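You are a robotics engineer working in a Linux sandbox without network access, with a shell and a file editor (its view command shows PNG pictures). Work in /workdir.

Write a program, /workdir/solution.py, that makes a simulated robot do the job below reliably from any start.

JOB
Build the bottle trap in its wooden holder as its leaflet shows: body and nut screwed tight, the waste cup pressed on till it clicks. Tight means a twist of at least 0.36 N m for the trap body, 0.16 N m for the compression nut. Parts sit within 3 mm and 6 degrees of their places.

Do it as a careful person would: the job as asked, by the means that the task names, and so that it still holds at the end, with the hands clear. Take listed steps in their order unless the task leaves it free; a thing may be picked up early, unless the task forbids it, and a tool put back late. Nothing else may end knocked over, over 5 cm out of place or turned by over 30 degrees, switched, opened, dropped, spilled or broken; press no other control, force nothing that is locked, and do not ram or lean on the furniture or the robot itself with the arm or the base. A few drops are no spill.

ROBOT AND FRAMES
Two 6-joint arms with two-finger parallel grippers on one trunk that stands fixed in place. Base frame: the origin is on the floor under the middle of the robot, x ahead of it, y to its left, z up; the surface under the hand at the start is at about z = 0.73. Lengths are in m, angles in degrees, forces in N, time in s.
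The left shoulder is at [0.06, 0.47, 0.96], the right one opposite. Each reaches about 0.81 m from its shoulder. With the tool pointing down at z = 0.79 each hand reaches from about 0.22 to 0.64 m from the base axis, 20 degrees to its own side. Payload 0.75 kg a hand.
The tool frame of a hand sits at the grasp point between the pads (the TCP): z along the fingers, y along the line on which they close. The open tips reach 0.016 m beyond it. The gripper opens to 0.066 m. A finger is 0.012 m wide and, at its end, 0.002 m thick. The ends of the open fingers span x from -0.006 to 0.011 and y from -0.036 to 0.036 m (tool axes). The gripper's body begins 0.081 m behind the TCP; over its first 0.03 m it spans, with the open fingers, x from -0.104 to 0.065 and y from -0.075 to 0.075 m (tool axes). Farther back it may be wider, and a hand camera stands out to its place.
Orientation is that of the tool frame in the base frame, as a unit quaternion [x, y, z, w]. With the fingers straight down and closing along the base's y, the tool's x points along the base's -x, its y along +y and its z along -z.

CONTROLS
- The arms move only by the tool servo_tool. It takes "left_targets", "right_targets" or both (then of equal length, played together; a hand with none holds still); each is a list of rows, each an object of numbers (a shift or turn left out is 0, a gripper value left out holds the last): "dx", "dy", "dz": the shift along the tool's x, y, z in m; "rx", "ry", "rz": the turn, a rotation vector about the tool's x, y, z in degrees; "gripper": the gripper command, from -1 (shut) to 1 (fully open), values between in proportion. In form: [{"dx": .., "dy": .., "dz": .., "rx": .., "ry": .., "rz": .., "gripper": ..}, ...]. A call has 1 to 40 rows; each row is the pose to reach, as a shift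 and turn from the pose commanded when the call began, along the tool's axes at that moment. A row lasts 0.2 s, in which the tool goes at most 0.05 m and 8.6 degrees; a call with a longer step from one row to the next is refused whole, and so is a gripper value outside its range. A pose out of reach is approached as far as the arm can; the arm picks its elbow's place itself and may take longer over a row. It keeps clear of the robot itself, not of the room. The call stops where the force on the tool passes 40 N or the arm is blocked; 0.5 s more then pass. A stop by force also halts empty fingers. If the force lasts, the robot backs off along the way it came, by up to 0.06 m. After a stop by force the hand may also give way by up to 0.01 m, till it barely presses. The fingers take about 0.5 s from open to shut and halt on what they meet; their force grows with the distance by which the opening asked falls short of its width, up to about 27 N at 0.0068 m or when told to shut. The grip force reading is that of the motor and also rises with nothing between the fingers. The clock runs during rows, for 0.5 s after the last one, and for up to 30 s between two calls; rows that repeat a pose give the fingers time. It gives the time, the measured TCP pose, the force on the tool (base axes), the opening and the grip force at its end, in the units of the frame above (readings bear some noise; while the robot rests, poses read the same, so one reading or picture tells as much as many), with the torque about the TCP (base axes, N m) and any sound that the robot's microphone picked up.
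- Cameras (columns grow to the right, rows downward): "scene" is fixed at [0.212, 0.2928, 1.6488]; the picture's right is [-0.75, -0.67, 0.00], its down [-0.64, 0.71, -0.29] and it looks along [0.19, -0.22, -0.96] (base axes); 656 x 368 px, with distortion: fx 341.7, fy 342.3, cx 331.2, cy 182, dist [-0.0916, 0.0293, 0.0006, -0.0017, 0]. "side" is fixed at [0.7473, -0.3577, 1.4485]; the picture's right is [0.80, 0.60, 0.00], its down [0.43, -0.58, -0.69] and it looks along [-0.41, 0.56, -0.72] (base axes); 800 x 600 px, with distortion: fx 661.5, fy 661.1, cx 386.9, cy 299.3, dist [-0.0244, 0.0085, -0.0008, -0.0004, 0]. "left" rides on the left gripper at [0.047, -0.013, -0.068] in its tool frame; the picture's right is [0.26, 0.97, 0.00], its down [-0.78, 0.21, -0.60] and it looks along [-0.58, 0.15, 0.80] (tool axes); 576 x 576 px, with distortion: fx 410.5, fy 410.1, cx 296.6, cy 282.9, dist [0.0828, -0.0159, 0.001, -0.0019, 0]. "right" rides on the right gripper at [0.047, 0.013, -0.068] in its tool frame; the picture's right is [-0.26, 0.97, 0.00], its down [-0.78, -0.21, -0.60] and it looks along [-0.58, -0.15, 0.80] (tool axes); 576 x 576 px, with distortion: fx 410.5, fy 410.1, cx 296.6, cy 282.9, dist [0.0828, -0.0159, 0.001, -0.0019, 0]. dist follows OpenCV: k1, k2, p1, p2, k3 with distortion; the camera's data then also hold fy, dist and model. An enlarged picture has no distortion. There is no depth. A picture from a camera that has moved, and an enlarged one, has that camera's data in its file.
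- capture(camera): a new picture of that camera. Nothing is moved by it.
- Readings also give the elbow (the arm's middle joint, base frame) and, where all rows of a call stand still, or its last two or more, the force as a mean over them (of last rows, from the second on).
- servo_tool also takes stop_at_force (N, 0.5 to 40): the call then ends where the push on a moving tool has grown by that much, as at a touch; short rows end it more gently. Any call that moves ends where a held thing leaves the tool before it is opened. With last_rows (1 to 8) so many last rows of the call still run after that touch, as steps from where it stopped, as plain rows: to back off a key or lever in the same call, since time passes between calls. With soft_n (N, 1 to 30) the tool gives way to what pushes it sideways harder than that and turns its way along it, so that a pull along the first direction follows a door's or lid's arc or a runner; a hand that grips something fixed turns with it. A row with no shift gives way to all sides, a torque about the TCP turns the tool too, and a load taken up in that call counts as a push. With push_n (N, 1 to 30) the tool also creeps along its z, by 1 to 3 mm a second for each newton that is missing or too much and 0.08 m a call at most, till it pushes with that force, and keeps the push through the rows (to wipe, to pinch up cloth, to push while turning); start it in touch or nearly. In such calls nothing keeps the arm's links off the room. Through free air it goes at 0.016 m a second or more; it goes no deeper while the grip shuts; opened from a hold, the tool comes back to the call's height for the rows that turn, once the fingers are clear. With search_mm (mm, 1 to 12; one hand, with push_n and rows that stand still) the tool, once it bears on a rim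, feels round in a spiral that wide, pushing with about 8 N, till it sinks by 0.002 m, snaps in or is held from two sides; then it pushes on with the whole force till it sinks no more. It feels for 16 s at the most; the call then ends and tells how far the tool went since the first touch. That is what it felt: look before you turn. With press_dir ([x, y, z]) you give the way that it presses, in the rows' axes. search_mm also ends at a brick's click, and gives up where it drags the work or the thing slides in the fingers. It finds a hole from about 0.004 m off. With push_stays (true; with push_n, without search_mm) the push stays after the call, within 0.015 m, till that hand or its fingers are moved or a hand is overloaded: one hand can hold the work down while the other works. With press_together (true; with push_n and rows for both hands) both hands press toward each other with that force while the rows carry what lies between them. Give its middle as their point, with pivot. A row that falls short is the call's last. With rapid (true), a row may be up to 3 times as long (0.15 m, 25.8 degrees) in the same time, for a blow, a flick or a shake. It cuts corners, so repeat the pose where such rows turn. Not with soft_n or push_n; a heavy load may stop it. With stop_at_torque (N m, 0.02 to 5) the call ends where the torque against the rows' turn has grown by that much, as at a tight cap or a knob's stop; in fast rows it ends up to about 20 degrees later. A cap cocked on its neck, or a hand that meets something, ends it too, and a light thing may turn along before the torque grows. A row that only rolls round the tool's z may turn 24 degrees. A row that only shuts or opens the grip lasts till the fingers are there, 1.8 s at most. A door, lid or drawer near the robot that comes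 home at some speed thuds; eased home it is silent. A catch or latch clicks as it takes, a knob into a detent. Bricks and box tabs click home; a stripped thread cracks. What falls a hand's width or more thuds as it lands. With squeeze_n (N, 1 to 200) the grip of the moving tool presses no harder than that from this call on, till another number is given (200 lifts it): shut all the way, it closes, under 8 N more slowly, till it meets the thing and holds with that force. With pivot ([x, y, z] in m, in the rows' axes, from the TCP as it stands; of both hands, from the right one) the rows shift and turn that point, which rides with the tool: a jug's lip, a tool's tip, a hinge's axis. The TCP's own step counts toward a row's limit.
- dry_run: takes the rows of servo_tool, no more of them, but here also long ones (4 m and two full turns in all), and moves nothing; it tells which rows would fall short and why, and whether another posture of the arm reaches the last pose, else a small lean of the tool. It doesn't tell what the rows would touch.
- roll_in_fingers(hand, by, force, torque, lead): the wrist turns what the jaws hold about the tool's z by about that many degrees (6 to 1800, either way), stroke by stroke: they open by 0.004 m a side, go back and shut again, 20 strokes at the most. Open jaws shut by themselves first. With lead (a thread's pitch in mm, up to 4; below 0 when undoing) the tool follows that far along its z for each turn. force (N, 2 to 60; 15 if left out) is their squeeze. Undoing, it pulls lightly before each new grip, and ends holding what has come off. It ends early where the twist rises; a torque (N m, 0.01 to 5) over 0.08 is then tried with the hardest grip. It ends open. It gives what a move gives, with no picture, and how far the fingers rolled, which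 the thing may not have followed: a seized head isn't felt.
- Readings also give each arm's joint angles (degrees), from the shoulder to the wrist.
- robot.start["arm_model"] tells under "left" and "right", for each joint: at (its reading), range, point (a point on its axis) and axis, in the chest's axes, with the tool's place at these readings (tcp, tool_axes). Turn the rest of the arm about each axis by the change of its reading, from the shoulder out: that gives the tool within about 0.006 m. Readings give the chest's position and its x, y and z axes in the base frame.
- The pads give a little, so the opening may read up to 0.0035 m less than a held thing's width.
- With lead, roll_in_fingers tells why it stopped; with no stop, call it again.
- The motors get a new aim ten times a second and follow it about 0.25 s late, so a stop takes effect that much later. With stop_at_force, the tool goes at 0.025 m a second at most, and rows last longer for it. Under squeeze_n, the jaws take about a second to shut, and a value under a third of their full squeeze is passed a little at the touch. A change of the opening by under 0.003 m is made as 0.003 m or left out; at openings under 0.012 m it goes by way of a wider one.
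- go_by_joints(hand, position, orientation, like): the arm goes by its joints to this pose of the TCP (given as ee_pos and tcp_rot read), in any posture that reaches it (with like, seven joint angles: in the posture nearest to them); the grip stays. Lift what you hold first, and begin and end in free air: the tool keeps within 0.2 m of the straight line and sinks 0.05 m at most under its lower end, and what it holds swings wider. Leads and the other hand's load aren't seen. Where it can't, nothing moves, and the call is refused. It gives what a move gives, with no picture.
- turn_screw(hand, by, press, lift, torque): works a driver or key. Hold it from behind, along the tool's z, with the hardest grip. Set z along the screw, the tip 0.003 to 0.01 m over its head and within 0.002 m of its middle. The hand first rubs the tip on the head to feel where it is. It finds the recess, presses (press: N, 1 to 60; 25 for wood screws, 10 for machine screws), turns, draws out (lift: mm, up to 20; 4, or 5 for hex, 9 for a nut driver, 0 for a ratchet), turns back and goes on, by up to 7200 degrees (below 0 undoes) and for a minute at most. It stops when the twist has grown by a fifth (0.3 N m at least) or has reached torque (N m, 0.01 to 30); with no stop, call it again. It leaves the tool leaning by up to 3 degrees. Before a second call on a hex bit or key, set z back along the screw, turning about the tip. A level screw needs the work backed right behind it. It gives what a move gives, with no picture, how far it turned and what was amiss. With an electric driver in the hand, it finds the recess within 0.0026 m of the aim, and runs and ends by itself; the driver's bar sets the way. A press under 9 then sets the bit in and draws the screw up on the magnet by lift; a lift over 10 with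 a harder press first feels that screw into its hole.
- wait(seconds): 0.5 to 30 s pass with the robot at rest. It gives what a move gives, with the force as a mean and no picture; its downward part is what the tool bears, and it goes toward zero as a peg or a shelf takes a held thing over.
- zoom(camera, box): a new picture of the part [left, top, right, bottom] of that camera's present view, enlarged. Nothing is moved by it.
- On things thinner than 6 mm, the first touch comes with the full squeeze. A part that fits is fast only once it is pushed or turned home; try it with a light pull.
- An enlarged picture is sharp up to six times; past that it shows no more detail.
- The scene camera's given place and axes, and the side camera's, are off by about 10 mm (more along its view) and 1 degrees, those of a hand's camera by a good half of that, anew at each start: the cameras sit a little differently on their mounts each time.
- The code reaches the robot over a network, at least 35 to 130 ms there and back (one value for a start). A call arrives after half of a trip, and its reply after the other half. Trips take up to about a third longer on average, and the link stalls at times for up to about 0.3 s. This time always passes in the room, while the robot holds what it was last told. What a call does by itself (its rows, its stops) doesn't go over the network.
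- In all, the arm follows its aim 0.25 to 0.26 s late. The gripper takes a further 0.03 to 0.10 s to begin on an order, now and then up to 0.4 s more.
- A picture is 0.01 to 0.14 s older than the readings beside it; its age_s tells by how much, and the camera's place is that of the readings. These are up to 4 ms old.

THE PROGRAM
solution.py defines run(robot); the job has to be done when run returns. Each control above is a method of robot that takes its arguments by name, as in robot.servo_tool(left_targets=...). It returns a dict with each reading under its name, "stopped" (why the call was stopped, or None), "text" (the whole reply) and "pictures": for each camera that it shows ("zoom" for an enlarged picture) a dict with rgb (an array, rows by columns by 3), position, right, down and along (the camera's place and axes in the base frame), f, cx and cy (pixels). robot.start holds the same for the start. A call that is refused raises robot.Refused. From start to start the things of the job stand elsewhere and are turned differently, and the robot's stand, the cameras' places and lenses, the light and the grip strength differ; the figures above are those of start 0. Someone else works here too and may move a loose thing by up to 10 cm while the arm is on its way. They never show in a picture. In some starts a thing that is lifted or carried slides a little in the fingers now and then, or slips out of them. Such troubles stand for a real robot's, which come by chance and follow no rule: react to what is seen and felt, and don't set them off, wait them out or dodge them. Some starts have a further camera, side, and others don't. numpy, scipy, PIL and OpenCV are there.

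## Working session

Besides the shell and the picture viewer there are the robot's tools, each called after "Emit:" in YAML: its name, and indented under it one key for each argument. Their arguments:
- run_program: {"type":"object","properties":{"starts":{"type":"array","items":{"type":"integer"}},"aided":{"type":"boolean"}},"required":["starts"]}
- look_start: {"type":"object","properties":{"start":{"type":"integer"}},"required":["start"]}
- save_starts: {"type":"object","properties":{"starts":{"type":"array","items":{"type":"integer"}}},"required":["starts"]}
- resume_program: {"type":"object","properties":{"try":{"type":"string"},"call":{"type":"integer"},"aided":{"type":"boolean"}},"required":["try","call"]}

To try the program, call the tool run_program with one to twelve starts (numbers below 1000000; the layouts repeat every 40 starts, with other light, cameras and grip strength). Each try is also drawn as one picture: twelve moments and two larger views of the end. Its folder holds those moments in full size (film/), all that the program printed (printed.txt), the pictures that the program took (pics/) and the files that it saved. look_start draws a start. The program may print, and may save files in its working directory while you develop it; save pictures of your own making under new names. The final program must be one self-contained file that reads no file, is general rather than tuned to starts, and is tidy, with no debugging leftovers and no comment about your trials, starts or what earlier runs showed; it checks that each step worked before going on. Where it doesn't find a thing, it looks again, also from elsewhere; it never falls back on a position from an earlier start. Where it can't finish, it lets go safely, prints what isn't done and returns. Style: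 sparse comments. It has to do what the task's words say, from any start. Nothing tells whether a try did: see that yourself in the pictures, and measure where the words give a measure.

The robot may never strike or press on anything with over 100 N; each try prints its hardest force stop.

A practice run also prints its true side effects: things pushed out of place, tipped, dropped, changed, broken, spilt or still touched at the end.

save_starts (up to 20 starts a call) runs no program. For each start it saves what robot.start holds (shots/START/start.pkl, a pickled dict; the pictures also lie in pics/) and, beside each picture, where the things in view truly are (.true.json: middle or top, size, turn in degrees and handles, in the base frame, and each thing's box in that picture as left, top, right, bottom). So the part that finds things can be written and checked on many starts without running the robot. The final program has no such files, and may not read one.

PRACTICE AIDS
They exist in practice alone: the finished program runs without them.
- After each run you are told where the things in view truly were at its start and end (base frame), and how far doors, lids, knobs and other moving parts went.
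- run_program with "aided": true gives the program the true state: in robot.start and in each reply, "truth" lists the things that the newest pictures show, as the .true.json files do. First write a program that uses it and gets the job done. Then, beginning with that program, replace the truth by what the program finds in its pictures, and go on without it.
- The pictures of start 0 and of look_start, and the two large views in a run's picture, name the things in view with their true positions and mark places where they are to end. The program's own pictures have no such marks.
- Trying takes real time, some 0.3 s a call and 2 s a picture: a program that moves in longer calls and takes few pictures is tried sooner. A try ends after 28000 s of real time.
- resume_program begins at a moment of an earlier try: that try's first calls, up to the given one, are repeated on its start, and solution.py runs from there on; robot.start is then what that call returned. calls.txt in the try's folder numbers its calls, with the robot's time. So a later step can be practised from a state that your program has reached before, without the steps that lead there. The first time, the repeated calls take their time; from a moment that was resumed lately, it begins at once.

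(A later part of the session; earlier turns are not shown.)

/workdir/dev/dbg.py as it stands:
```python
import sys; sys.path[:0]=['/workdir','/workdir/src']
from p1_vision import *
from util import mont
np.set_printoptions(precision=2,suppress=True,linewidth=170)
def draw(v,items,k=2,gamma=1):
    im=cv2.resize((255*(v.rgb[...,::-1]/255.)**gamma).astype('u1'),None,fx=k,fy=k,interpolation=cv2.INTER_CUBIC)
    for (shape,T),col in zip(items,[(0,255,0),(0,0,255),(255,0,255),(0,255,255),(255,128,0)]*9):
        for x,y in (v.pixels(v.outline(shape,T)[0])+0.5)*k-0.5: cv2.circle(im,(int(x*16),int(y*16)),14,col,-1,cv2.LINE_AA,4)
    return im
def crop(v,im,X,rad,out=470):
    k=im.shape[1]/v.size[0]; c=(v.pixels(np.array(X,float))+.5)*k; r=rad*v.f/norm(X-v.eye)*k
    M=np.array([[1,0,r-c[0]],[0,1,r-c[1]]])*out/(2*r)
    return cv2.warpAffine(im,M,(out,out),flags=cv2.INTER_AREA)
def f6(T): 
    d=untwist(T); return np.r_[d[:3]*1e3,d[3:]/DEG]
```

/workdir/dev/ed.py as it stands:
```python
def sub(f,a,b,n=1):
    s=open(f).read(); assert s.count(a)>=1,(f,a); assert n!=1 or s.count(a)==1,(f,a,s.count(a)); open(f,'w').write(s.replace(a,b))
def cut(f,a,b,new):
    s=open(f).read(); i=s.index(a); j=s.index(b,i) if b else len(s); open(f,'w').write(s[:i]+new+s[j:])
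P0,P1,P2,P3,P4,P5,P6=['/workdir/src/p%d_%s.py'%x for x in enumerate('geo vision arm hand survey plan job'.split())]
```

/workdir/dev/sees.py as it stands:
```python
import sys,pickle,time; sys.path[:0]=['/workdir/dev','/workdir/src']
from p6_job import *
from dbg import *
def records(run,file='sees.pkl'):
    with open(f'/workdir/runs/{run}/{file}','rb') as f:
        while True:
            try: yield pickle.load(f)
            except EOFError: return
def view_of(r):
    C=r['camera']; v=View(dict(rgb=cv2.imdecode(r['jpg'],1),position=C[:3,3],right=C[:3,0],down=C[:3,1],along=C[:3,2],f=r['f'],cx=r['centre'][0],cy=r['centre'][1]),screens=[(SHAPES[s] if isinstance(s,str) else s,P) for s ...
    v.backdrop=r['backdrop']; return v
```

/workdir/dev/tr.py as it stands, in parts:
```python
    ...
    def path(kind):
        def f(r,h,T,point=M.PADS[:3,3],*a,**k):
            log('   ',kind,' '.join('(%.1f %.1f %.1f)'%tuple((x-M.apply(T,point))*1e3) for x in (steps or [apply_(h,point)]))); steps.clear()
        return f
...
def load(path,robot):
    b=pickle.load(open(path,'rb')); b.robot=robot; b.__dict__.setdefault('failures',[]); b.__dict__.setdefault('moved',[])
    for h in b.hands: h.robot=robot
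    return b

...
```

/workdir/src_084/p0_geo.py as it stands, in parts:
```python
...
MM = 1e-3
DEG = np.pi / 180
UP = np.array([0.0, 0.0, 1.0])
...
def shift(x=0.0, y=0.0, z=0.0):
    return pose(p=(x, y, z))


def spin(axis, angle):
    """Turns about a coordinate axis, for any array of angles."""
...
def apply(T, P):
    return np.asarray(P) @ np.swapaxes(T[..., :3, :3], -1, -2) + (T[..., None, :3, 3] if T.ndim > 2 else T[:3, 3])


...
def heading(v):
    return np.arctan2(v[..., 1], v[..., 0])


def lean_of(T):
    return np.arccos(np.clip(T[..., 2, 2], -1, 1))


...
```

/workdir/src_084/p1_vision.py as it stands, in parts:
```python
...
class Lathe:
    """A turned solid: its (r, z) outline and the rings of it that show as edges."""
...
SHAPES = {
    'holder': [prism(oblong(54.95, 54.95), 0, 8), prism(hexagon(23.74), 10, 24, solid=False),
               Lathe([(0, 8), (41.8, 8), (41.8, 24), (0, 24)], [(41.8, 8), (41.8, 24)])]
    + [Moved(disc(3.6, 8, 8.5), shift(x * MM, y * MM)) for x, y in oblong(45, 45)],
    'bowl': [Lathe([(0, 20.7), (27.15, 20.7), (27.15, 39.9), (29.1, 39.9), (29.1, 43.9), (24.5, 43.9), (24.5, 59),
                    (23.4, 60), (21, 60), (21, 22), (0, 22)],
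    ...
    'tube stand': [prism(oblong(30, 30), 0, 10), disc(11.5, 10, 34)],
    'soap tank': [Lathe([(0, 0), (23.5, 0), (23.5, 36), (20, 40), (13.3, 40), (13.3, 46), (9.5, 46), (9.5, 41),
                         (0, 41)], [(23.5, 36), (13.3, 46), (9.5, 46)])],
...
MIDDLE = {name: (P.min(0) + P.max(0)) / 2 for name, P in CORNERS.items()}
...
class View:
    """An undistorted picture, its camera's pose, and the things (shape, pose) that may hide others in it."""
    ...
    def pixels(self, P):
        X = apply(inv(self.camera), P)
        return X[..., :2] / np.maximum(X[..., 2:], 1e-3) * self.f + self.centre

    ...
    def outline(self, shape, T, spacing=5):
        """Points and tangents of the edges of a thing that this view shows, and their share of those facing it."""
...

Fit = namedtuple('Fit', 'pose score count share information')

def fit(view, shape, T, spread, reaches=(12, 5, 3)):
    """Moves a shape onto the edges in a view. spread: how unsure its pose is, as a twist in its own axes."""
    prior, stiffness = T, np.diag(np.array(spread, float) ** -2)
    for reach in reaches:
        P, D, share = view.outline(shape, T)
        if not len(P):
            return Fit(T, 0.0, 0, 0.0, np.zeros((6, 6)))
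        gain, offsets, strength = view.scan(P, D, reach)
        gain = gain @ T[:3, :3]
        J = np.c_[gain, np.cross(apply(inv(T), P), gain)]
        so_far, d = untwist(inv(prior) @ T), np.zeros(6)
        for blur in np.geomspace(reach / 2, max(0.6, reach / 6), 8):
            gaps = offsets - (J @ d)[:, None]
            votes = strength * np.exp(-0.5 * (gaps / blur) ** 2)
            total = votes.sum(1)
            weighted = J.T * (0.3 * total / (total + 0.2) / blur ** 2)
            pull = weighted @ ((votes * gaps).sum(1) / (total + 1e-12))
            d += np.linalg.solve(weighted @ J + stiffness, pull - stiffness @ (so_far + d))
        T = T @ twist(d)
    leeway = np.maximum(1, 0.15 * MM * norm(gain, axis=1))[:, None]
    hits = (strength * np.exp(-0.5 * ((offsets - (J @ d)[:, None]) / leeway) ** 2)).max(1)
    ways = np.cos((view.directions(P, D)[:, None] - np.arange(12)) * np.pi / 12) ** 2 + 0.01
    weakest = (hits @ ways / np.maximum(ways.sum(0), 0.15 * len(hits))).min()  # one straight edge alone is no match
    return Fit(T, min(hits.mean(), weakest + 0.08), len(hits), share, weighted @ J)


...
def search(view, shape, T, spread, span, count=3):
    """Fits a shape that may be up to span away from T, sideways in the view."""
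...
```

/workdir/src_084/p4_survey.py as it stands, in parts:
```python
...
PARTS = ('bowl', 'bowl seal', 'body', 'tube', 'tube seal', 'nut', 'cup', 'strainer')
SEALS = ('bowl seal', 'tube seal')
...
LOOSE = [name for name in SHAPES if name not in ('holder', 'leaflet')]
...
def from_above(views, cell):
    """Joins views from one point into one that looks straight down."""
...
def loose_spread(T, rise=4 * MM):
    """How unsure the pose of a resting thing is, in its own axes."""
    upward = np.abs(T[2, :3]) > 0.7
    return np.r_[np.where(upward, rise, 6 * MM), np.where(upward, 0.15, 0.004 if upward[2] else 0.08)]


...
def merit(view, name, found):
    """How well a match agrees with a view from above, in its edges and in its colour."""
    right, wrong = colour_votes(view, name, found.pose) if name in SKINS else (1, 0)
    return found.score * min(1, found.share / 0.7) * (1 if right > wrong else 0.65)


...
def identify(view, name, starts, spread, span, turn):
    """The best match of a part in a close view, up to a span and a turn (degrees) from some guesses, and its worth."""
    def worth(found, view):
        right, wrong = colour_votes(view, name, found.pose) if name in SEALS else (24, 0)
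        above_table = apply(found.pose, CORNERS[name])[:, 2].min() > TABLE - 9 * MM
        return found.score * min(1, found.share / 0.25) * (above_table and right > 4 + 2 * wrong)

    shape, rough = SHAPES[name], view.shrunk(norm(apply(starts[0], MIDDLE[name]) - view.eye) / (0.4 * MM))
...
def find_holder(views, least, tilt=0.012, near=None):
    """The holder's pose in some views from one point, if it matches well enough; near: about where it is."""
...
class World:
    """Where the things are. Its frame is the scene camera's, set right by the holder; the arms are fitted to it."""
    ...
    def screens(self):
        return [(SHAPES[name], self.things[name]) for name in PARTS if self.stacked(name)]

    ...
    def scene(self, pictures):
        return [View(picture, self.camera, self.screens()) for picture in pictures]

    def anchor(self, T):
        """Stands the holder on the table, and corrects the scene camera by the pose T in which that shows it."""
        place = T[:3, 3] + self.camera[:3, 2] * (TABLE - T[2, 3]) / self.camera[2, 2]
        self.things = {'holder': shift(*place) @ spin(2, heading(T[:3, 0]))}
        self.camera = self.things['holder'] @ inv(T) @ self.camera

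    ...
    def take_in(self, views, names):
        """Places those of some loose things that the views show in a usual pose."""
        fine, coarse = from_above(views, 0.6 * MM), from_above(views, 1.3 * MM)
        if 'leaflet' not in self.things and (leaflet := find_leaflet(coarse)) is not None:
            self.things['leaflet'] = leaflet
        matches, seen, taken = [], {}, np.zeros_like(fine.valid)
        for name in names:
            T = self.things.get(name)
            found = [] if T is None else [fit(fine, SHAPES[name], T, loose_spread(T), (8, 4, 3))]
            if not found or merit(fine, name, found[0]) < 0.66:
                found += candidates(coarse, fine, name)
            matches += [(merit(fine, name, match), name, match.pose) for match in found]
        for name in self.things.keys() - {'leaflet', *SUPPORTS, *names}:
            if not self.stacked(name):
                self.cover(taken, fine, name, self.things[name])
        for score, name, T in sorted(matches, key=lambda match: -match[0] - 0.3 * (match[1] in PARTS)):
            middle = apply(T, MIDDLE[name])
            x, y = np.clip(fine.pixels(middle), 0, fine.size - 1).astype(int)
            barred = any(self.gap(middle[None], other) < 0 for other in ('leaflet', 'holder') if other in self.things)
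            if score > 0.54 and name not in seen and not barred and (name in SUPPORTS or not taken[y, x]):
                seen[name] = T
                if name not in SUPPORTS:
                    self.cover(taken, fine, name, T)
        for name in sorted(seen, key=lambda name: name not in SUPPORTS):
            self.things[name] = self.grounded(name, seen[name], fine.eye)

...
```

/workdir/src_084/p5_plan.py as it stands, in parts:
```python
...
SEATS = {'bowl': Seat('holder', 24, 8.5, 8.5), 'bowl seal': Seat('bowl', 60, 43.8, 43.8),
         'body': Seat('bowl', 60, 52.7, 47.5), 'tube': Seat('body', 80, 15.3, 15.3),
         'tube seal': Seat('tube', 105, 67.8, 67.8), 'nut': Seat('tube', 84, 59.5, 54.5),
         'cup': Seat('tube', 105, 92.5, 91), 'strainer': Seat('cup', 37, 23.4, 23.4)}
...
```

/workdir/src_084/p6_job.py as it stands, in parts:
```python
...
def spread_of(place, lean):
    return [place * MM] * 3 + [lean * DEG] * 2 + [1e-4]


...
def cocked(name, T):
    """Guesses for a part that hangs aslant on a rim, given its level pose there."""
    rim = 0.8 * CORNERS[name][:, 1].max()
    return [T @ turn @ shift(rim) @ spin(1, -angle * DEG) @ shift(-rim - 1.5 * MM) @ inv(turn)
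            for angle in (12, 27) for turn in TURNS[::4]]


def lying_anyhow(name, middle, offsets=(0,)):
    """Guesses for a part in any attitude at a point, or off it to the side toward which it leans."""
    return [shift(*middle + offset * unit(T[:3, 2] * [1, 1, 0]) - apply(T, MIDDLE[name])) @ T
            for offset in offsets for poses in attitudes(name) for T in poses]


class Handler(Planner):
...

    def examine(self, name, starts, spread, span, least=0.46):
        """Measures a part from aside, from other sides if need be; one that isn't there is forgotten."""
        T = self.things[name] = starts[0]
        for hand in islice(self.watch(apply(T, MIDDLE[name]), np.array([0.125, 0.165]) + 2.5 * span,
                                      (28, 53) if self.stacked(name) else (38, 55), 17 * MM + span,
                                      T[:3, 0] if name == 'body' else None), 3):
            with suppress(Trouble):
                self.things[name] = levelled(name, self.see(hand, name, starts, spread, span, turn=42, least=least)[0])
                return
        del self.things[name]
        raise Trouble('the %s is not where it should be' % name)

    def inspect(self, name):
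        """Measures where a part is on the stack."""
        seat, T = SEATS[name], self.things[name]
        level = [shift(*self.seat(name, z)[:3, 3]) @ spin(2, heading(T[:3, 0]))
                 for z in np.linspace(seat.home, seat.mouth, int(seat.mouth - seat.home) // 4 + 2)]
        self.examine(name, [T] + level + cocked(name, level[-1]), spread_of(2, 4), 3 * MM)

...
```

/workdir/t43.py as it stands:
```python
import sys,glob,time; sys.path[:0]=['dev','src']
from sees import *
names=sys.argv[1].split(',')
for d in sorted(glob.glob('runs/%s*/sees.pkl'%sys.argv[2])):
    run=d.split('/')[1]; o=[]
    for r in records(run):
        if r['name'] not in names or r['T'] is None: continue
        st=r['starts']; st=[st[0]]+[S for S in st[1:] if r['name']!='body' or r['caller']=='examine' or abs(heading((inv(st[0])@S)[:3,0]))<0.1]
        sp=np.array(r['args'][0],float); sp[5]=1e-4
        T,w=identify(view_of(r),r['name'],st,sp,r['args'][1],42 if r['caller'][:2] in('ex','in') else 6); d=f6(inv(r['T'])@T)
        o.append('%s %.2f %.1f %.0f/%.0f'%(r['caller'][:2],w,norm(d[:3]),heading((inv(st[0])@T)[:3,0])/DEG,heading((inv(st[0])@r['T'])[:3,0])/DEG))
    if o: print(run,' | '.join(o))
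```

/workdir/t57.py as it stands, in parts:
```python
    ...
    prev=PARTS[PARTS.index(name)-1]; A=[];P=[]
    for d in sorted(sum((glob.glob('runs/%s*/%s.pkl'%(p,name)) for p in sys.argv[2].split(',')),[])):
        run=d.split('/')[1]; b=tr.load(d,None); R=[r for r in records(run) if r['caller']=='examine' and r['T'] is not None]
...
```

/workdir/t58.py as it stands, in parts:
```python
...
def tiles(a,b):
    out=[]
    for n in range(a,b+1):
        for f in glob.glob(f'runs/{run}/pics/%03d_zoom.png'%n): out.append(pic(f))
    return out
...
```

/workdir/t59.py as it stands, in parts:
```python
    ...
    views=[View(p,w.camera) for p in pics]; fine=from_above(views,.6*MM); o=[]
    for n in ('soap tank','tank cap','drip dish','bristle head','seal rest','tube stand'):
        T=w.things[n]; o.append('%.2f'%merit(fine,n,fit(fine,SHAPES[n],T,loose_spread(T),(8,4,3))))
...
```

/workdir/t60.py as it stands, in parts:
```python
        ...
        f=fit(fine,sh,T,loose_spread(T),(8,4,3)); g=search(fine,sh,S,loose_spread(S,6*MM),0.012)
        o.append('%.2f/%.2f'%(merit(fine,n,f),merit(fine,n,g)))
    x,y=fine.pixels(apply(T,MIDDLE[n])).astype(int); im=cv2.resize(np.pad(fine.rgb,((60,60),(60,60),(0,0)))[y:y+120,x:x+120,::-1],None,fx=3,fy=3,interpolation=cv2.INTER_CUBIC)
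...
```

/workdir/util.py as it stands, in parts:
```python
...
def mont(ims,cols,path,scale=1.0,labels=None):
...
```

View /workdir/v/a.png

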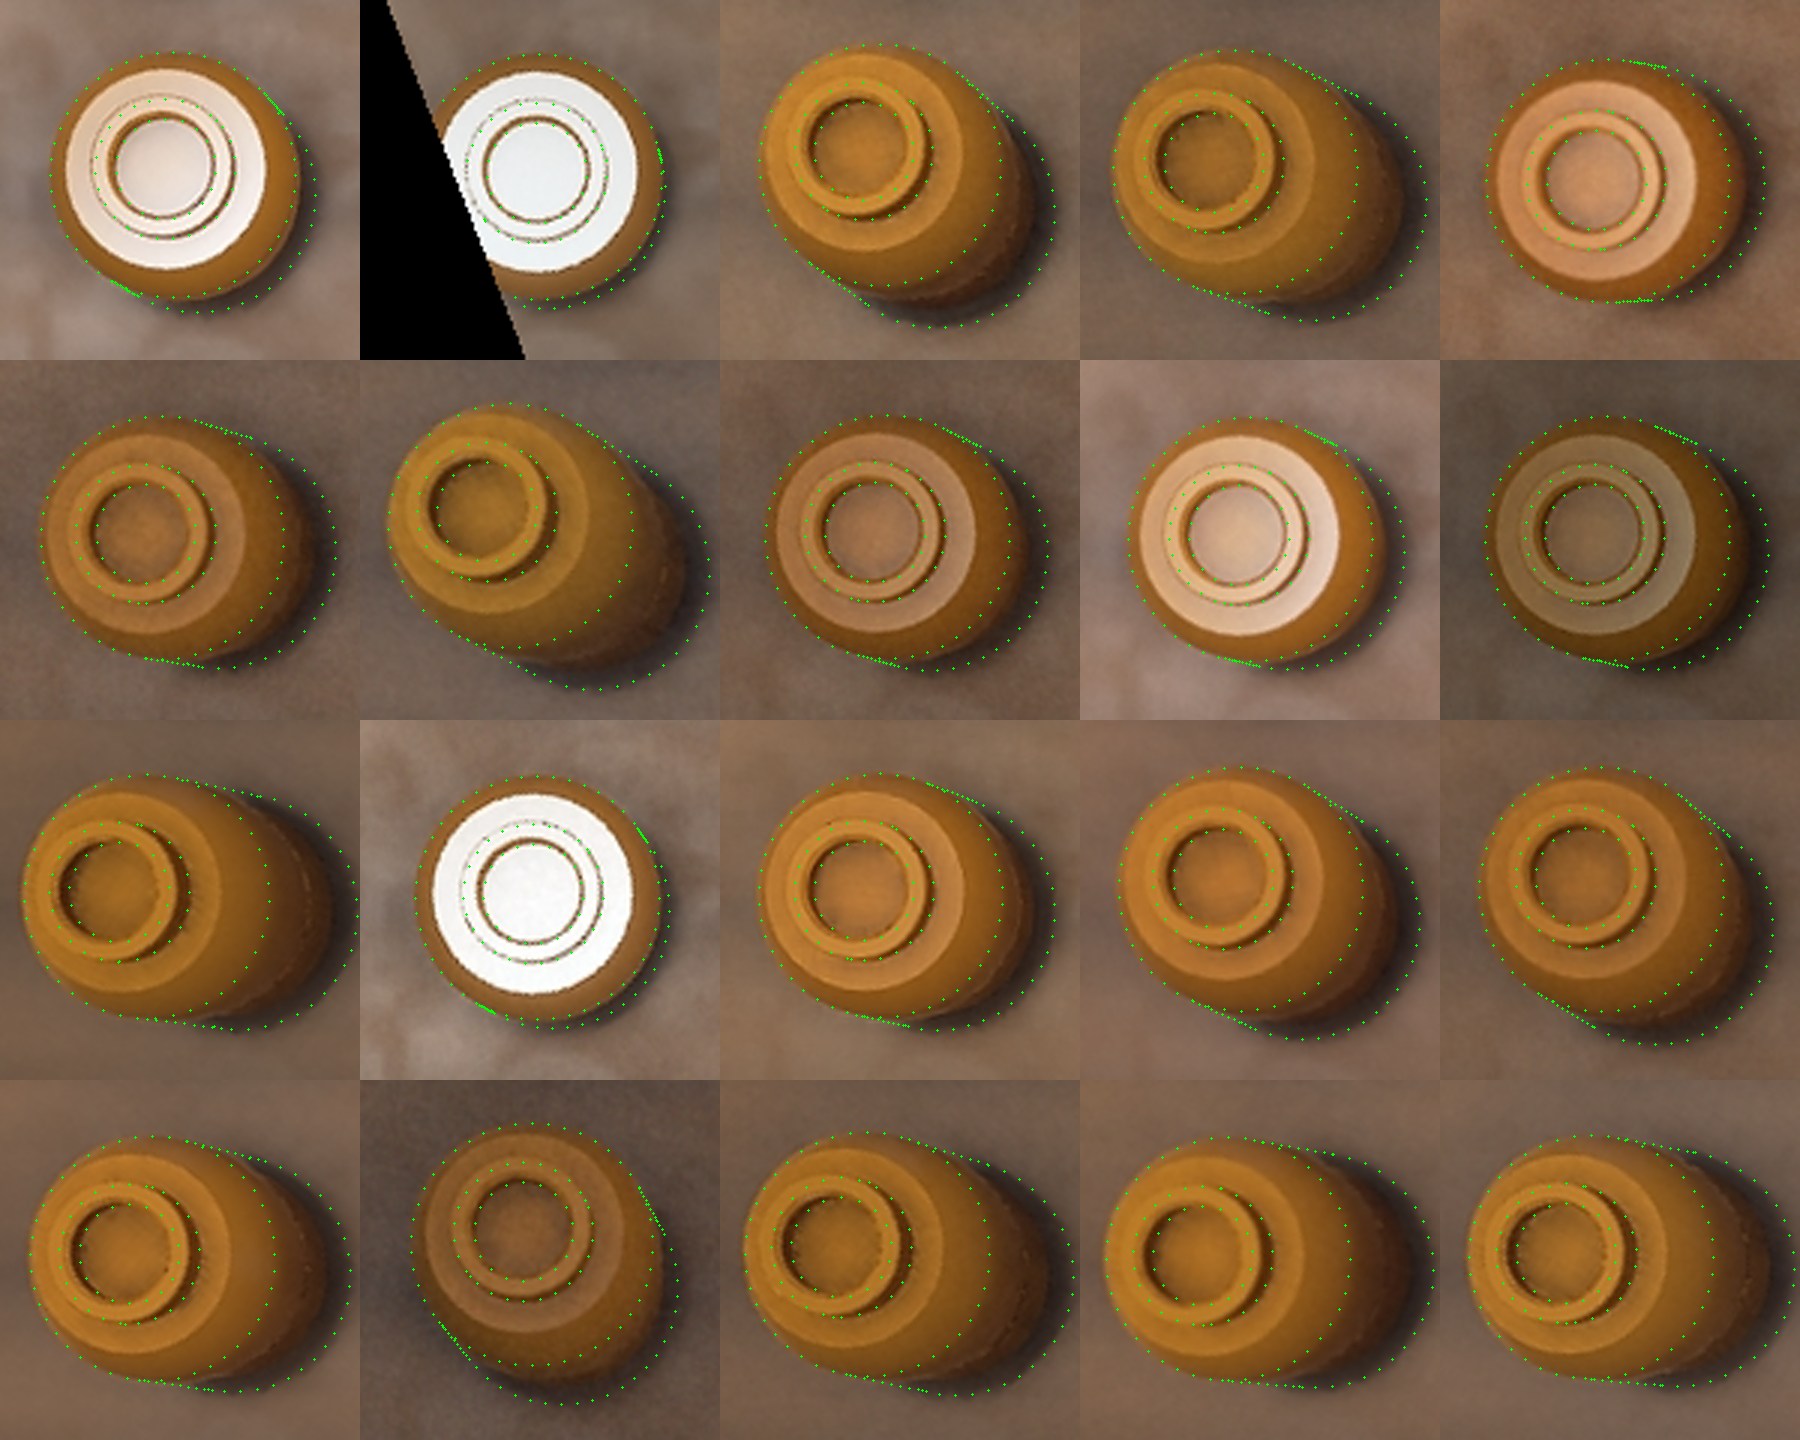

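```bash
cd /workdir && cat > t61.py <<'E'
import sys,pickle,time,glob,json,os; sys.path[:0]=['/workdir/dev','/workdir/src']
from p4_survey import *
from dbg import mont
np.set_printoptions(precision=2,suppress=True,linewidth=170)
def pic(f):
    d=json.load(open(f[:-4]+'.json')); d['rgb']=cv2.imread(f)[...,::-1].copy(); return d
class R: pass
if not os.path.exists('/tmp/fines.pkl'):
    D=[]
    for s in list(range(10))+list(range(20,30)):
        if s<10:
            out,r,st=pickle.load(open(f'runs/033_start{s}/tiles.pkl','rb')); pics=[z for b,z in out]
        else:
            st=dict(pictures=dict(scene=pic(f'runs/084_start{s}/pics/000_scene.png')))
            pics=[pic(f) for f in sorted(glob.glob(f'runs/084_start{s}/pics/0[0-3]?_zoom.png'))]; pics=[p for p in pics if norm(np.array(p['position'])-st['pictures']['scene']['position'])<.002]
        R.start=st; w=World(R); w.overview=lambda x:pics
        w.anchor(find_holder(w.scene(pics),0.55)); w.take_in(w.scene(pics),LOOSE)
        D.append((from_above([View(p,w.camera) for p in pics],.6*MM),w.things))
    pickle.dump(D,open('/tmp/fines.pkl','wb'))
D=pickle.load(open('/tmp/fines.pkl','rb'))
def shape(p):
    r0,r1,z1,z2,r2,z3,r3,z4,r4=p
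    O=[(0,0),(r0,0),(r1,z1),(r1,z2),(r2,z3),(r3,z3),(r3,z4),(r4,z4),(r4,z3),(0,z3)]
    return [Lathe(O,[(r1,z1),(r1,z2),(r2,z3),(r3,z4),(r4,z4)][SKIP:])]
def val(p): 
    sh=shape(p); return np.array([fit(f,sh,t['soap tank'],loose_spread(t['soap tank']),(8,4,3)).score for f,t in D])
for SKIP in (1,2):
    p=np.array([19,23.3,14,29,19.7,41,13,46,9.7]); best=val(p).mean()
    for step in (2,1,.5,.25):
        for it in range(2):
            for k in range(9):
                for sg in (1,-1):
                    q=p.copy(); q[k]+=sg*step*(2 if k in(2,3,5,7) else .6); v=val(q).mean()
                    if v>best+1e-3: best,p=v,q; break
    sh=shape(p); print(SKIP,p,val(p)); print(np.array([search(f,sh,t['strainer'],loose_spread(t['strainer'],6*MM),0.012).score for f,t in D]))
    if SKIP==1:
        ims=[]
        for fine,t in D[:10]:
            T=t['soap tank']; x,y=fine.pixels(apply(T,MIDDLE['soap tank'])).astype(int); im=cv2.resize(np.pad(fine.rgb,((60,60),(60,60),(0,0)))[y:y+120,x:x+120,::-1],None,fx=3,fy=3,interpolation=cv2.INTER_CUBIC)
            f=fit(fine,sh,T,loose_spread(T),(8,4,3))
            for u,v in (fine.pixels(fine.outline(sh,f.pose)[0])-[x-60,y-60]+.5)*3-.5: cv2.circle(im,(int(u),int(v)),1,(0,255,0),-1)
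            ims.append(im)
        mont(ims,5,'v/a.png',1)
E
time python t61.py; grep -h -A0 -o '"name": "soap tank"[^}]*' shots/0/*.true.json shots/0/pics/*.true.json 2>/dev/null | head -2
```

```text
1 [20.8  23.6  17.   29.5  19.25 41.   13.15 45.5   8.95] [0.9  0.91 0.85 0.85 0.9  0.85 0.82 0.89 0.9  0.89 0.84 0.89 0.87 0.84 0.85 0.85 0.85 0.84 0.82 0.87]
[0.5  0.5  0.59 0.54 0.46 0.43 0.59 0.51 0.48 0.54 0.56 0.5  0.36 0.58 0.58 0.54 0.54 0.57 0.59 0.6 ]
2 [20.65 23.15 12.   39.   19.1  41.   13.   45.5  10.  ] [0.94 0.89 0.85 0.83 0.93 0.9  0.81 0.95 0.93 0.94 0.83 0.91 0.92 0.83 0.86 0.86 0.91 0.82 0.8  0.86]
[0.44 0.43 0.47 0.42 0.34 0.29 0.46 0.44 0.35 0.47 0.39 0.46 0.35 0.49 0.48 0.47 0.48 0.41 0.48 0.49]
"name": "soap tank", "centre": [0.31, 0.41, 0.753], "size": [0.047, 0.047, 0.046], "yaw": -90.0, "tilt": 0, "foot_top_z": [0.73, 0.776], "box": [446, -15, 492, -6]
--
real	2m19.158s
user	2m44.711s
sys	0m9.821s
```

```bash
cd /workdir && cat > e.py <<'E'
import sys,re; sys.path[:0]=['dev']
from ed import *
cut(P1,"    'soap tank': [Lathe(","    'drip dish'","""    'soap tank': [Lathe([(0, 0), (20.6, 0), (23.3, 12), (23.3, 38), (19.1, 41), (13, 41), (13, 45.5), (10, 45.5),
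                         (10, 41), (0, 41)], [(19.1, 41), (13, 45.5), (10, 45.5)])],
""")
sub(P1,"Fit = namedtuple('Fit', 'pose score count share information')","Fit = namedtuple('Fit', 'pose score top_score count share information')")
sub(P1,"return Fit(T, 0.0, 0, 0.0, np.zeros((6, 6)))","return Fit(T, 0.0, 0.0, 0, 0.0, np.zeros((6, 6)))")
sub(P1,"    return Fit(T, min(hits.mean(), weakest + 0.08), len(hits), share, weighted @ J)","""    heights = P @ T[:3, 2]
    top = heights >= (heights.min() + heights.max()) / 2
    return Fit(T, min(hits.mean(), weakest + 0.08), hits[top].mean(), len(hits), share, weighted @ J)""")
E
python e.py; grep -n "Fit(" src/*.py dev/*.py | head; cat > t62.py <<'E'
"""top score where absent / present"""
import sys,glob,time; sys.path[:0]=['dev','src']
from sees import *
import tr
names=sys.argv[1].split(',')
def starts_of(b,name):
    seat=SEATS[name]; T=b.seat(name,seat.rest)
    level=[shift(*b.seat(name,z)[:3,3])@spin(2,heading(T[:3,0])) for z in np.linspace(seat.home,seat.mouth,int(seat.mouth-seat.home)//4+2)]
    return [T]+level+cocked(name,level[-1])
def top(v,name,T): return fit(v,SHAPES[name],T,spread_of(.01,.01),(3,)).top_score
for name in names:
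    prev=PARTS[PARTS.index(name)-1]; A=[];P=[];ALL=[]
    for d in sorted(sum((glob.glob('runs/%s*/%s.pkl'%(p,name)) for p in sys.argv[2].split(',')),[])):
        run=d.split('/')[1]; b=tr.load(d,None); RR=list(records(run)); R=[r for r in RR if r['caller']=='examine' and r['T'] is not None]
        for r in RR:
            if r['name']==name and r['T'] is not None:
                f=fit(view_of(r),SHAPES[name],r['T'],spread_of(.01,.01),(3,)); ALL.append((f.top_score,f.score,r['caller'][:2]))
        rs=[r for r in R if r['name']==prev and norm((r['T'][:3,3]-b.things['holder'][:3,3])[:2])<0.01]
        for r in rs[-(2 if prev in('cup','nut','body') else 1):]:
            v=view_of(r); v.screens.append((SHAPES[prev],r['T']))
            T,w=identify(v,name,starts_of(b,name),spread_of(2,4),3*MM,42); A.append((w,top(v,name,T)))
    print(name,'absent',' '.join('%.2f/%.2f'%w for w in sorted(A)[::-1][:14]),'\n   present (top/score)',' '.join('%.2f/%.2f%s'%w for w in sorted(ALL)[:12]),len(A),len(ALL),flush=True)
E
(python t62.py strainer,cup 072,079,082,071 & python t62.py tube,nut 072,079,082,071 & python t62.py 'body,bowl seal' 072,079,082,071 & python t62.py 'tube seal' 072,079,082,071; wait)
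```

```text
src/p1_vision.py:323:            return Fit(T, 0.0, 0.0, 0, 0.0, np.zeros((6, 6)))
src/p1_vision.py:342:    return Fit(T, min(hits.mean(), weakest + 0.08), hits[top].mean(), len(hits), share, weighted @ J)
tube seal absent 0.00/0.98 0.00/0.94 0.00/0.92 0.00/0.88 0.00/0.75 0.00/0.74 0.00/0.71 0.00/0.71 0.00/0.71 0.00/0.70 0.00/0.69 0.00/0.67 0.00/0.67 0.00/0.67 
   present (top/score) 0.62/0.67ex 0.62/0.64ex 0.67/0.68ex 0.68/0.72ex 0.69/0.72ex 0.72/0.76ex 0.73/0.75ex 0.74/0.79ex 0.76/0.80ex 0.76/0.81ex 0.76/0.82ch 0.77/0.79ex 18 176
body absent 0.44/0.32 0.38/0.27 0.38/0.28 0.38/0.34 0.35/0.27 0.34/0.30 0.33/0.20 0.33/0.26 0.33/0.22 0.33/0.26 0.31/0.20 0.29/0.19 0.29/0.28 0.29/0.23 
   present (top/score) 0.41/0.50ch 0.47/0.52ch 0.57/0.59sp 0.58/0.63sp 0.59/0.62ex 0.61/0.70ch 0.61/0.73sp 0.61/0.64ex 0.62/0.65ex 0.62/0.73sp 0.62/0.62sp 0.62/0.62ch 18 216
strainer absent 0.68/0.28 0.67/0.23 0.67/0.33 0.66/0.19 0.66/0.25 0.66/0.24 0.65/0.22 0.65/0.28 0.65/0.26 0.64/0.21 0.64/0.26 0.64/0.23 0.64/0.24 0.63/0.18 
   present (top/score) 0.61/0.75ch 0.69/0.81sp 0.69/0.80ch 0.70/0.77ch 0.73/0.85sp 0.75/0.87sp 0.75/0.81ex 0.75/0.85sp 0.76/0.77ch 0.76/0.86sp 0.76/0.81ex 0.77/0.88sp 36 90
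bowl seal absent 0.00/0.92 0.00/0.90 0.00/0.90 0.00/0.89 0.00/0.87 0.00/0.86 0.00/0.84 0.00/0.84 0.00/0.84 0.00/0.83 0.00/0.83 0.00/0.81 0.00/0.81 0.00/0.79 
   present (top/score) 0.63/0.71ex 0.69/0.72ex 0.69/0.73ex 0.71/0.65ex 0.71/0.74ex 0.73/0.78sp 0.74/0.68ex 0.74/0.79ch 0.75/0.67ex 0.75/0.79sp 0.75/0.67ex 0.75/0.79sp 18 165
tube absent 0.51/0.30 0.50/0.37 0.50/0.37 0.49/0.42 0.49/0.29 0.48/0.29 0.48/0.30 0.48/0.20 0.48/0.26 0.48/0.21 0.47/0.31 0.47/0.18 0.47/0.17 0.47/0.23 
   present (top/score) 0.49/0.53ch 0.69/0.68sp 0.70/0.64ch 0.73/0.74sp 0.73/0.73sp 0.73/0.71ch 0.73/0.73ch 0.74/0.72sp 0.74/0.73sp 0.74/0.75sp 0.75/0.75ex 0.75/0.74sp 36 102
cup absent 0.51/0.67 0.39/0.41 0.38/0.38 0.37/0.38 0.36/0.53 0.34/0.36 0.34/0.34 0.31/0.35 0.31/0.30 0.31/0.31 0.30/0.31 0.30/0.31 0.29/0.28 0.28/0.28 
   present (top/score) 0.59/0.59sp 0.67/0.70ex 0.69/0.69ex 0.77/0.74ch 0.77/0.76ch 0.79/0.79ex 0.79/0.79ex 0.80/0.82ch 0.81/0.81ex 0.81/0.82ex 0.81/0.78sp 0.82/0.78ch 36 127
nut absent 0.46/0.44 0.41/0.39 0.40/0.41 0.40/0.38 0.39/0.42 0.39/0.33 0.37/0.36 0.37/0.36 0.37/0.38 0.37/0.38 0.36/0.31 0.36/0.35 0.35/0.35 0.35/0.34 
   present (top/score) 0.67/0.60sp 0.69/0.63sp 0.69/0.67ex 0.69/0.70ch 0.70/0.69ex 0.70/0.63sp 0.71/0.71ch 0.71/0.73ch 0.72/0.69sp 0.73/0.71sp 0.74/0.73ch 0.74/0.72sp 18 201
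```

```bash
cd /workdir && cat > e.py <<'E'
import sys,re; sys.path[:0]=['dev']
from ed import *
sub(P4,"""        return found.score * min(1, found.share / 0.25) * (above_table and right > 4 + 2 * wrong)
""","""        score = min(found.score, found.top_score + 0.07)  # its foot alone may match the rim of an empty seat
        return score * min(1, found.share / 0.25) * (above_table and right > 4 + 2 * wrong)
""")
sub(P6,"def examine(self, name, starts, spread, span, least=0.46):","def examine(self, name, starts, spread, span, least=0.54):")
sub(P4,"if not found or merit(fine, name, found[0]) < 0.66:","if not found or merit(fine, name, found[0]) < (0.66 if name in PARTS else 0.54):")
E
python e.py; (python t58.py > /tmp/o58.txt & python t57.py strainer,cup 072,079,082,071 & python t57.py tube,nut 072,079,082,071 & python t57.py 'body,bowl seal,tube seal' 072,079,082,071 & python t43.py bowl 07 > /tmp/o43.txt; wait); cat /tmp/o58.txt; grep -o 'ex [0-9.]*' /tmp/o43.txt | sort | head -8 | tr '\n' ' '; grep -o '\(sp\|ch\) [0-9.]*' /tmp/o43.txt | sort -k2 | head -8 | tr '\n' ' '
```

```text
strainer absent 0.48 0.47 0.47 0.47 0.46 0.45 0.43 0.43 0.43 0.43 0.42 0.42 | present 0.79 0.80 0.80 0.80 0.81 0.81 0.81 0.81 0.82 0.82 0.83 0.83 36 18
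tube absent 0.49 0.48 0.46 0.45 0.44 0.44 0.43 0.43 0.43 0.42 0.42 0.41 | present 0.73 0.73 0.75 0.75 0.77 0.77 0.78 0.79 0.80 0.81 0.82 0.82 36 18
body absent 0.44 0.38 0.35 0.34 0.34 0.33 0.32 0.31 0.29 0.29 0.29 0.29 | present 0.55 0.58 0.61 0.62 0.62 0.62 0.62 0.63 0.63 0.64 0.64 0.64 18 36
bowl seal absent 0.00 0.00 0.00 0.00 0.00 0.00 0.00 0.00 0.00 0.00 0.00 0.00 | present 0.62 0.66 0.67 0.67 0.68 0.68 0.69 0.70 0.72 0.74 0.77 0.78 18 18
cup absent 0.51 0.39 0.38 0.37 0.36 0.34 0.34 0.31 0.31 0.31 0.30 0.30 | present 0.79 0.79 0.81 0.81 0.81 0.82 0.82 0.83 0.83 0.83 0.83 0.83 36 36
tube seal absent 0.00 0.00 0.00 0.00 0.00 0.00 0.00 0.00 0.00 0.00 0.00 0.00 | present 0.69 0.72 0.72 0.73 0.75 0.76 0.78 0.78 0.79 0.79 0.80 0.80 18 18
nut absent 0.46 0.41 0.40 0.40 0.39 0.39 0.37 0.37 0.37 0.37 0.36 0.36 | present 0.65 0.68 0.71 0.73 0.73 0.74 0.74 0.75 0.76 0.76 0.77 0.77 18 36
{'holder': [444.0, 71.0, 742.0], 'tube stand': [538.0, -52.0, 747.0], 'seal rest': [268.0, 84.0, 737.0], 'tube seal': [263.0, 39.0, 747.0], 'bowl seal': [272.0, 119.0, 746.0], 'strainer': [336.0, 305.0, 744.0], 'nut': [302.0, -65.0, 742.0], 'cup': [395.0, -53.0, 750.0], 'tube': [495.0, -137.0, 783.0], 'bowl': [569.0, 105.0, 760.0], 'body': [535.0, 279.0, 757.0], 'tank cap': [567.0, 394.0, 739.0], 'drip dish': [397.0, 392.0, 738.0], 'soap tank': [312.0, 390.0, 753.0], 'bristle head': [492.0, 394.0, 750.0]}
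828
{'holder': [444.0, 71.0, 742.0], 'tube stand': [538.0, -52.0, 747.0], 'seal rest': [268.0, 83.0, 737.0], 'tank cap': [567.0, 395.0, 739.0], 'drip dish': [397.0, 392.0, 738.0], 'soap tank': [312.0, 390.0, 753.0], 'bristle head': [492.0, 394.0, 750.0]}
  leads [[336.0, 305.0, 744.0, 0], [403.0, -53.0, 756.0, 65], [198.0, -28.0, 754.0, 85]]
909
{'holder': [444.0, 71.0, 742.0], 'tube stand': [538.0, -52.0, 747.0], 'seal rest': [268.0, 83.0, 737.0], 'tank cap': [567.0, 395.0, 739.0], 'drip dish': [397.0, 392.0, 738.0], 'soap tank': [312.0, 390.0, 753.0], 'bristle head': [492.0, 394.0, 750.0]}
  leads [[336.0, 305.0, 744.0, 0]]
946
{'holder': [444.0, 71.0, 742.0], 'tube stand': [538.0, -52.0, 747.0], 'seal rest': [268.0, 83.0, 737.0], 'tank cap': [567.0, 395.0, 739.0], 'drip dish': [397.0, 392.0, 738.0], 'soap tank': [312.0, 390.0, 753.0], 'bristle head': [492.0, 394.0, 750.0]}
  leads [[369.0, 26.0, 744.0, 131], [198.0, -27.0, 754.0, 85]]
961
{'holder': [444.0, 71.0, 742.0], 'tube stand': [538.0, -52.0, 747.0], 'seal rest': [268.0, 83.0, 737.0], 'tank cap': [567.0, 394.0, 739.0], 'drip dish': [397.0, 392.0, 738.0], 'soap tank': [312.0, 390.0, 753.0], 'bristle head': [492.0, 394.0, 750.0]}
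  leads [[369.0, 26.0, 744.0, 131]]
1005
{'holder': [444.0, 71.0, 742.0], 'tube stand': [538.0, -52.0, 747.0], 'seal rest': [268.0, 83.0, 738.0], 'tank cap': [567.0, 395.0, 739.0], 'drip dish': [397.0, 392.0, 738.0], 'soap tank': [312.0, 390.0, 753.0], 'bristle head': [492.0, 394.0, 750.0]}
  leads [[405.0, 221.0, 744.0, 132]]
1065
{'holder': [444.0, 71.0, 742.0], 'tube stand': [538.0, -52.0, 747.0], 'seal rest': [268.0, 83.0, 738.0], 'tank cap': [567.0, 395.0, 739.0], 'drip dish': [397.0, 392.0, 738.0], 'soap tank': [312.0, 390.0, 753.0], 'bristle head': [492.0, 394.0, 750.0]}
  leads [[460.0, 271.0, 744.0, 0], [198.0, -30.0, 755.0, 84]]
1080
{'holder': [444.0, 71.0, 742.0], 'tube stand': [538.0, -52.0, 748.0], 'seal rest': [268.0, 83.0, 738.0], 'tank cap': [567.0, 394.0, 739.0], 'drip dish': [397.0, 392.0, 738.0], 'soap tank': [312.0, 390.0, 753.0], 'bristle head': [492.0, 394.0, 750.0]}
  leads [[460.0, 271.0, 744.0, 0], [198.0, -40.0, 755.0, 83]]
ex 0.68 ex 0.69 ex 0.69 ex 0.70 ex 0.71 ex 0.71 ex 0.71 ex 0.71 ch 0.64 ch 0.65 ch 0.65 ch 0.66 ch 0.67 sp 0.67 ch 0.68 sp 0.68 
```

```bash
cd /workdir && cat > e.py <<'E'
import sys,re; sys.path[:0]=['dev']
from ed import *
sub(P4,"""        score = min(found.score, found.top_score + 0.07)  # its foot alone may match the rim of an empty seat
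""","""        score = min(found.score, found.top_score if name == 'strainer' else 1)  # its rim alone fits the empty cup
""")
E
python e.py; ls runs/*/sees.pkl | cut -d/ -f2 | cut -d_ -f1 | uniq -c | tr '\n' ' '; cat > t63.py <<'E'
import sys,glob,time; sys.path[:0]=['dev','src']
from sees import *
for name in sys.argv[1].split(','):
    o={}
    for d in sorted(glob.glob('runs/0[6-8]*/sees.pkl')):
        run=d.split('/')[1]
        for r in records(run):
            if r['name']!=name or r['T'] is None: continue
            f=fit(view_of(r),SHAPES[name],r['T'],spread_of(.5,.5),(4,3)); w=min(f.score,f.top_score if name=='strainer' else 1)*min(1,f.share/.25)
            o.setdefault(r['caller'][:2],[]).append((w,run[:3]+'_'+run[9:],r['n']))
    for k,v in o.items(): print(name,k,len(v),' '.join('%.2f(%s:%d)'%x for x in sorted(v)[:6]),flush=True)
E
(python t63.py strainer,cup & python t63.py tube,nut & python t63.py 'body,bowl seal' & python t63.py 'tube seal,bowl'; wait)
```

```text
      1 053       4 056       1 058       5 059       1 060       1 061       4 065       1 067       1 068       1 069       1 070       3 071       6 072       1 073       1 074       3 075       1 076       1 077       1 078       6 079       3 082 tube sp 62 0.68(072_46:30) 0.72(072_46:29) 0.73(079_56:28) 0.73(079_47:28) 0.74(079_47:29) 0.75(072_46:32)
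tube ch 56 0.54(071_14:65) 0.64(072_46:31) 0.71(079_50:34) 0.73(072_48:35) 0.74(079_57:35) 0.74(079_57:36)
tube in 3 0.80(065_17:39) 0.81(065_15:55) 0.85(065_16:35)
tube ex 23 0.59(073_40:16) 0.68(067_16:24) 0.73(079_50:35) 0.74(079_57:37) 0.75(072_48:36) 0.75(079_47:32)
strainer sp 138 0.35(073_40:88) 0.41(074_44:95) 0.53(073_40:87) 0.53(074_44:96) 0.63(067_16:9) 0.66(075_41:69)
strainer ch 91 0.36(073_40:89) 0.61(074_44:97) 0.63(072_52:73) 0.63(074_44:23) 0.70(071_19:78) 0.70(071_19:77)
strainer in 2 0.79(065_17:95) 0.82(065_16:79)
strainer ex 29 0.63(074_44:30) 0.63(073_40:12) 0.75(067_16:12) 0.75(082_130:64) 0.76(073_40:95) 0.77(079_55:76)
tube seal sp 68 0.73(069_16:13) 0.81(069_16:12) 0.82(068_16:12) 0.82(068_16:11) 0.84(065_17:57) 0.85(072_48:37)
tube seal ch 168 0.74(065_16:50) 0.76(065_16:54) 0.78(065_16:52) 0.78(065_16:49) 0.79(065_17:60) 0.79(065_16:48)
tube seal in 13 0.73(065_15:71) 0.80(065_17:72) 0.81(065_15:69) 0.81(065_16:44) 0.82(065_16:56) 0.83(065_16:45)
tube seal ex 37 0.67(072_40:42) 0.68(071_19:57) 0.69(079_55:54) 0.73(079_47:42) 0.73(073_40:69) 0.73(079_53:43)
cup sp 62 0.57(072_46:78) 0.58(072_46:75) 0.63(070_16:67) 0.71(070_16:68) 0.76(072_46:76) 0.78(072_48:64)
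cup ch 52 0.63(070_16:69) 0.74(072_48:65) 0.76(072_48:66) 0.79(079_47:57) 0.79(070_16:73) 0.79(072_46:84)
cup in 4 0.86(065_17:89) 0.87(065_17:88) 0.87(065_16:73) 0.87(065_16:74)
cup ex 50 0.68(067_16:8) 0.69(072_46:74) 0.70(072_46:77) 0.79(072_48:67) 0.79(072_48:68) 0.81(079_47:59)
body sp 178 0.59(079_57:19) 0.62(072_48:26) 0.63(079_57:18) 0.64(079_50:21) 0.65(082_90:15) 0.65(067_16:17)
body ch 61 0.50(079_57:21) 0.52(072_46:21) 0.61(082_130:19) 0.61(082_90:17) 0.62(082_130:18) 0.63(061_10:4)
body in 15 0.67(065_16:24) 0.68(061_10:5) 0.70(065_17:22) 0.70(061_10:14) 0.70(065_16:30) 0.71(061_10:11)
body ex 66 0.62(072_48:31) 0.64(072_48:25) 0.65(072_48:28) 0.66(070_16:25) 0.66(072_44:20) 0.66(070_16:22)
bowl sp 74 0.67(072_48:3) 0.68(072_48:2) 0.69(079_57:3) 0.69(079_47:6) 0.70(071_19:3) 0.70(065_17:2)
bowl ch 74 0.64(072_48:5) 0.65(072_48:4) 0.65(075_41:8) 0.66(075_41:4) 0.67(072_46:4) 0.68(079_57:4)
bowl in 3 0.74(065_16:5) 0.76(065_17:5) 0.81(065_15:28)
bowl ex 58 0.63(067_16:16) 0.68(074_44:31) 0.69(072_52:8) 0.69(072_48:6) 0.70(074_44:16) 0.71(075_41:5)
nut sp 158 0.57(074_44:5) 0.61(072_48:60) 0.63(071_19:67) 0.63(072_48:61) 0.69(070_16:65) 0.69(072_40:52)
nut ch 54 0.66(073_40:72) 0.70(072_48:54) 0.71(072_48:55) 0.72(079_47:46) 0.72(074_44:3) 0.73(071_19:60)
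nut in 9 0.70(065_17:83) 0.75(065_15:82) 0.76(065_15:79) 0.78(065_16:62) 0.78(065_16:68) 0.78(065_16:65)
nut ex 68 0.67(079_55:65) 0.69(079_55:59) 0.71(074_44:4) 0.72(071_19:65) 0.73(072_48:59) 0.74(072_52:63)
bowl seal sp 70 0.51(076_41:10) 0.53(076_41:26) 0.53(075_45:17) 0.55(076_41:27) 0.58(078_41:8) 0.59(076_41:14)
bowl seal ch 152 0.49(078_41:10) 0.76(071_14:13) 0.77(071_14:10) 0.78(065_15:32) 0.79(072_42:13) 0.79(071_19:10)
bowl seal in 3 0.63(065_15:39) 0.79(065_17:14) 0.79(065_16:16)
bowl seal ex 44 0.33(075_45:37) 0.40(075_41:20) 0.47(075_45:16) 0.49(075_45:19) 0.52(075_45:27) 0.53(075_45:45)
```

```bash
cd /workdir && cat > e.py <<'E'
import sys,re; sys.path[:0]=['dev']
from ed import *
sub(P4,"""        score = min(found.score, found.top_score if name == 'strainer' else 1)  # its rim alone fits the empty cup
""","""        knob_up = name == 'strainer' and lean_of(found.pose) < 60 * DEG  # the rim alone would fit the empty cup
        score = min(found.score, found.top_score + 0.05) if knob_up else found.score
""")
sub(P6,"def examine(self, name, starts, spread, span, least=0.54):","def examine(self, name, starts, spread, span, least=0.46):")
sub(P6,"self.examine(name, [T] + level + cocked(name, level[-1]), spread_of(2, 4), 3 * MM)","self.examine(name, [T] + level + cocked(name, level[-1]), spread_of(2, 4), 3 * MM,\n                     0.46 if name in SEALS else 0.54)")
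E
python e.py; cat > t64.py <<'E'
"""make_out on the stack where the part is absent"""
import sys,glob,time; sys.path[:0]=['dev','src']
from sees import *
import tr
for name in sys.argv[1].split(','):
    prev=PARTS[PARTS.index(name)-1]; A=[]
    for d in sorted(sum((glob.glob('runs/%s*/%s.pkl'%(p,name)) for p in sys.argv[2].split(',')),[])):
        run=d.split('/')[1]; b=tr.load(d,None); R=[r for r in records(run) if r['caller']=='examine' and r['T'] is not None]
        rs=[r for r in R if r['name']==prev and norm((r['T'][:3,3]-b.things['holder'][:3,3])[:2])<0.01]
        for r in rs[-1:]:
            v=view_of(r); v.screens.append((SHAPES[prev],r['T']))
            top=apply(b.seat(name,SEATS[name].mouth-10),MIDDLE[name]*UP)
            T,w=identify(v,name,lying_anyhow(name,top,(0,20*MM,40*MM)),spread_of(4,8),20*MM,42); A.append((w,lean_of(T)/DEG))
    print(name,'absent',' '.join('%.2f/%.0f'%w for w in sorted(A)[::-1][:14]),flush=True)
E
(python t57.py strainer 072,079,082,071 & python t64.py strainer,cup 072,079,082,071 & python t64.py tube,nut 072,079,082,071 & python t64.py body 072,079,082,071; wait)
```

```text
strainer absent 0.61/76 0.58/63 0.58/83 0.58/113 0.56/111 0.55/180 0.54/66 0.53/111 0.53/174 0.51/173 0.51/103 0.51/106 0.51/60 0.50/70
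strainer absent 0.47 0.47 0.46 0.46 0.45 0.45 0.43 0.43 0.43 0.43 0.42 0.42 | present 0.79 0.80 0.80 0.80 0.80 0.81 0.81 0.81 0.82 0.82 0.83 0.83 36 18
tube absent 0.60/127 0.60/108 0.58/127 0.57/112 0.51/130 0.50/126 0.49/154 0.49/112 0.49/35 0.47/128 0.47/115 0.47/109 0.45/132 0.44/115
cup absent 0.65/39 0.62/43 0.55/42 0.54/36 0.51/45 0.51/46 0.44/113 0.38/21 0.38/42 0.37/157 0.35/50 0.33/69 0.33/85 0.32/152
nut absent 0.46/88 0.43/68 0.43/63 0.41/138 0.40/133 0.39/46 0.38/161 0.38/177 0.38/48 0.37/90 0.36/35 0.36/134 0.36/28 0.33/50
body absent 0.52/149 0.47/128 0.44/150 0.43/152 0.43/154 0.41/149 0.40/152 0.40/153 0.39/149 0.38/151 0.38/129 0.37/111 0.37/152 0.37/149
```

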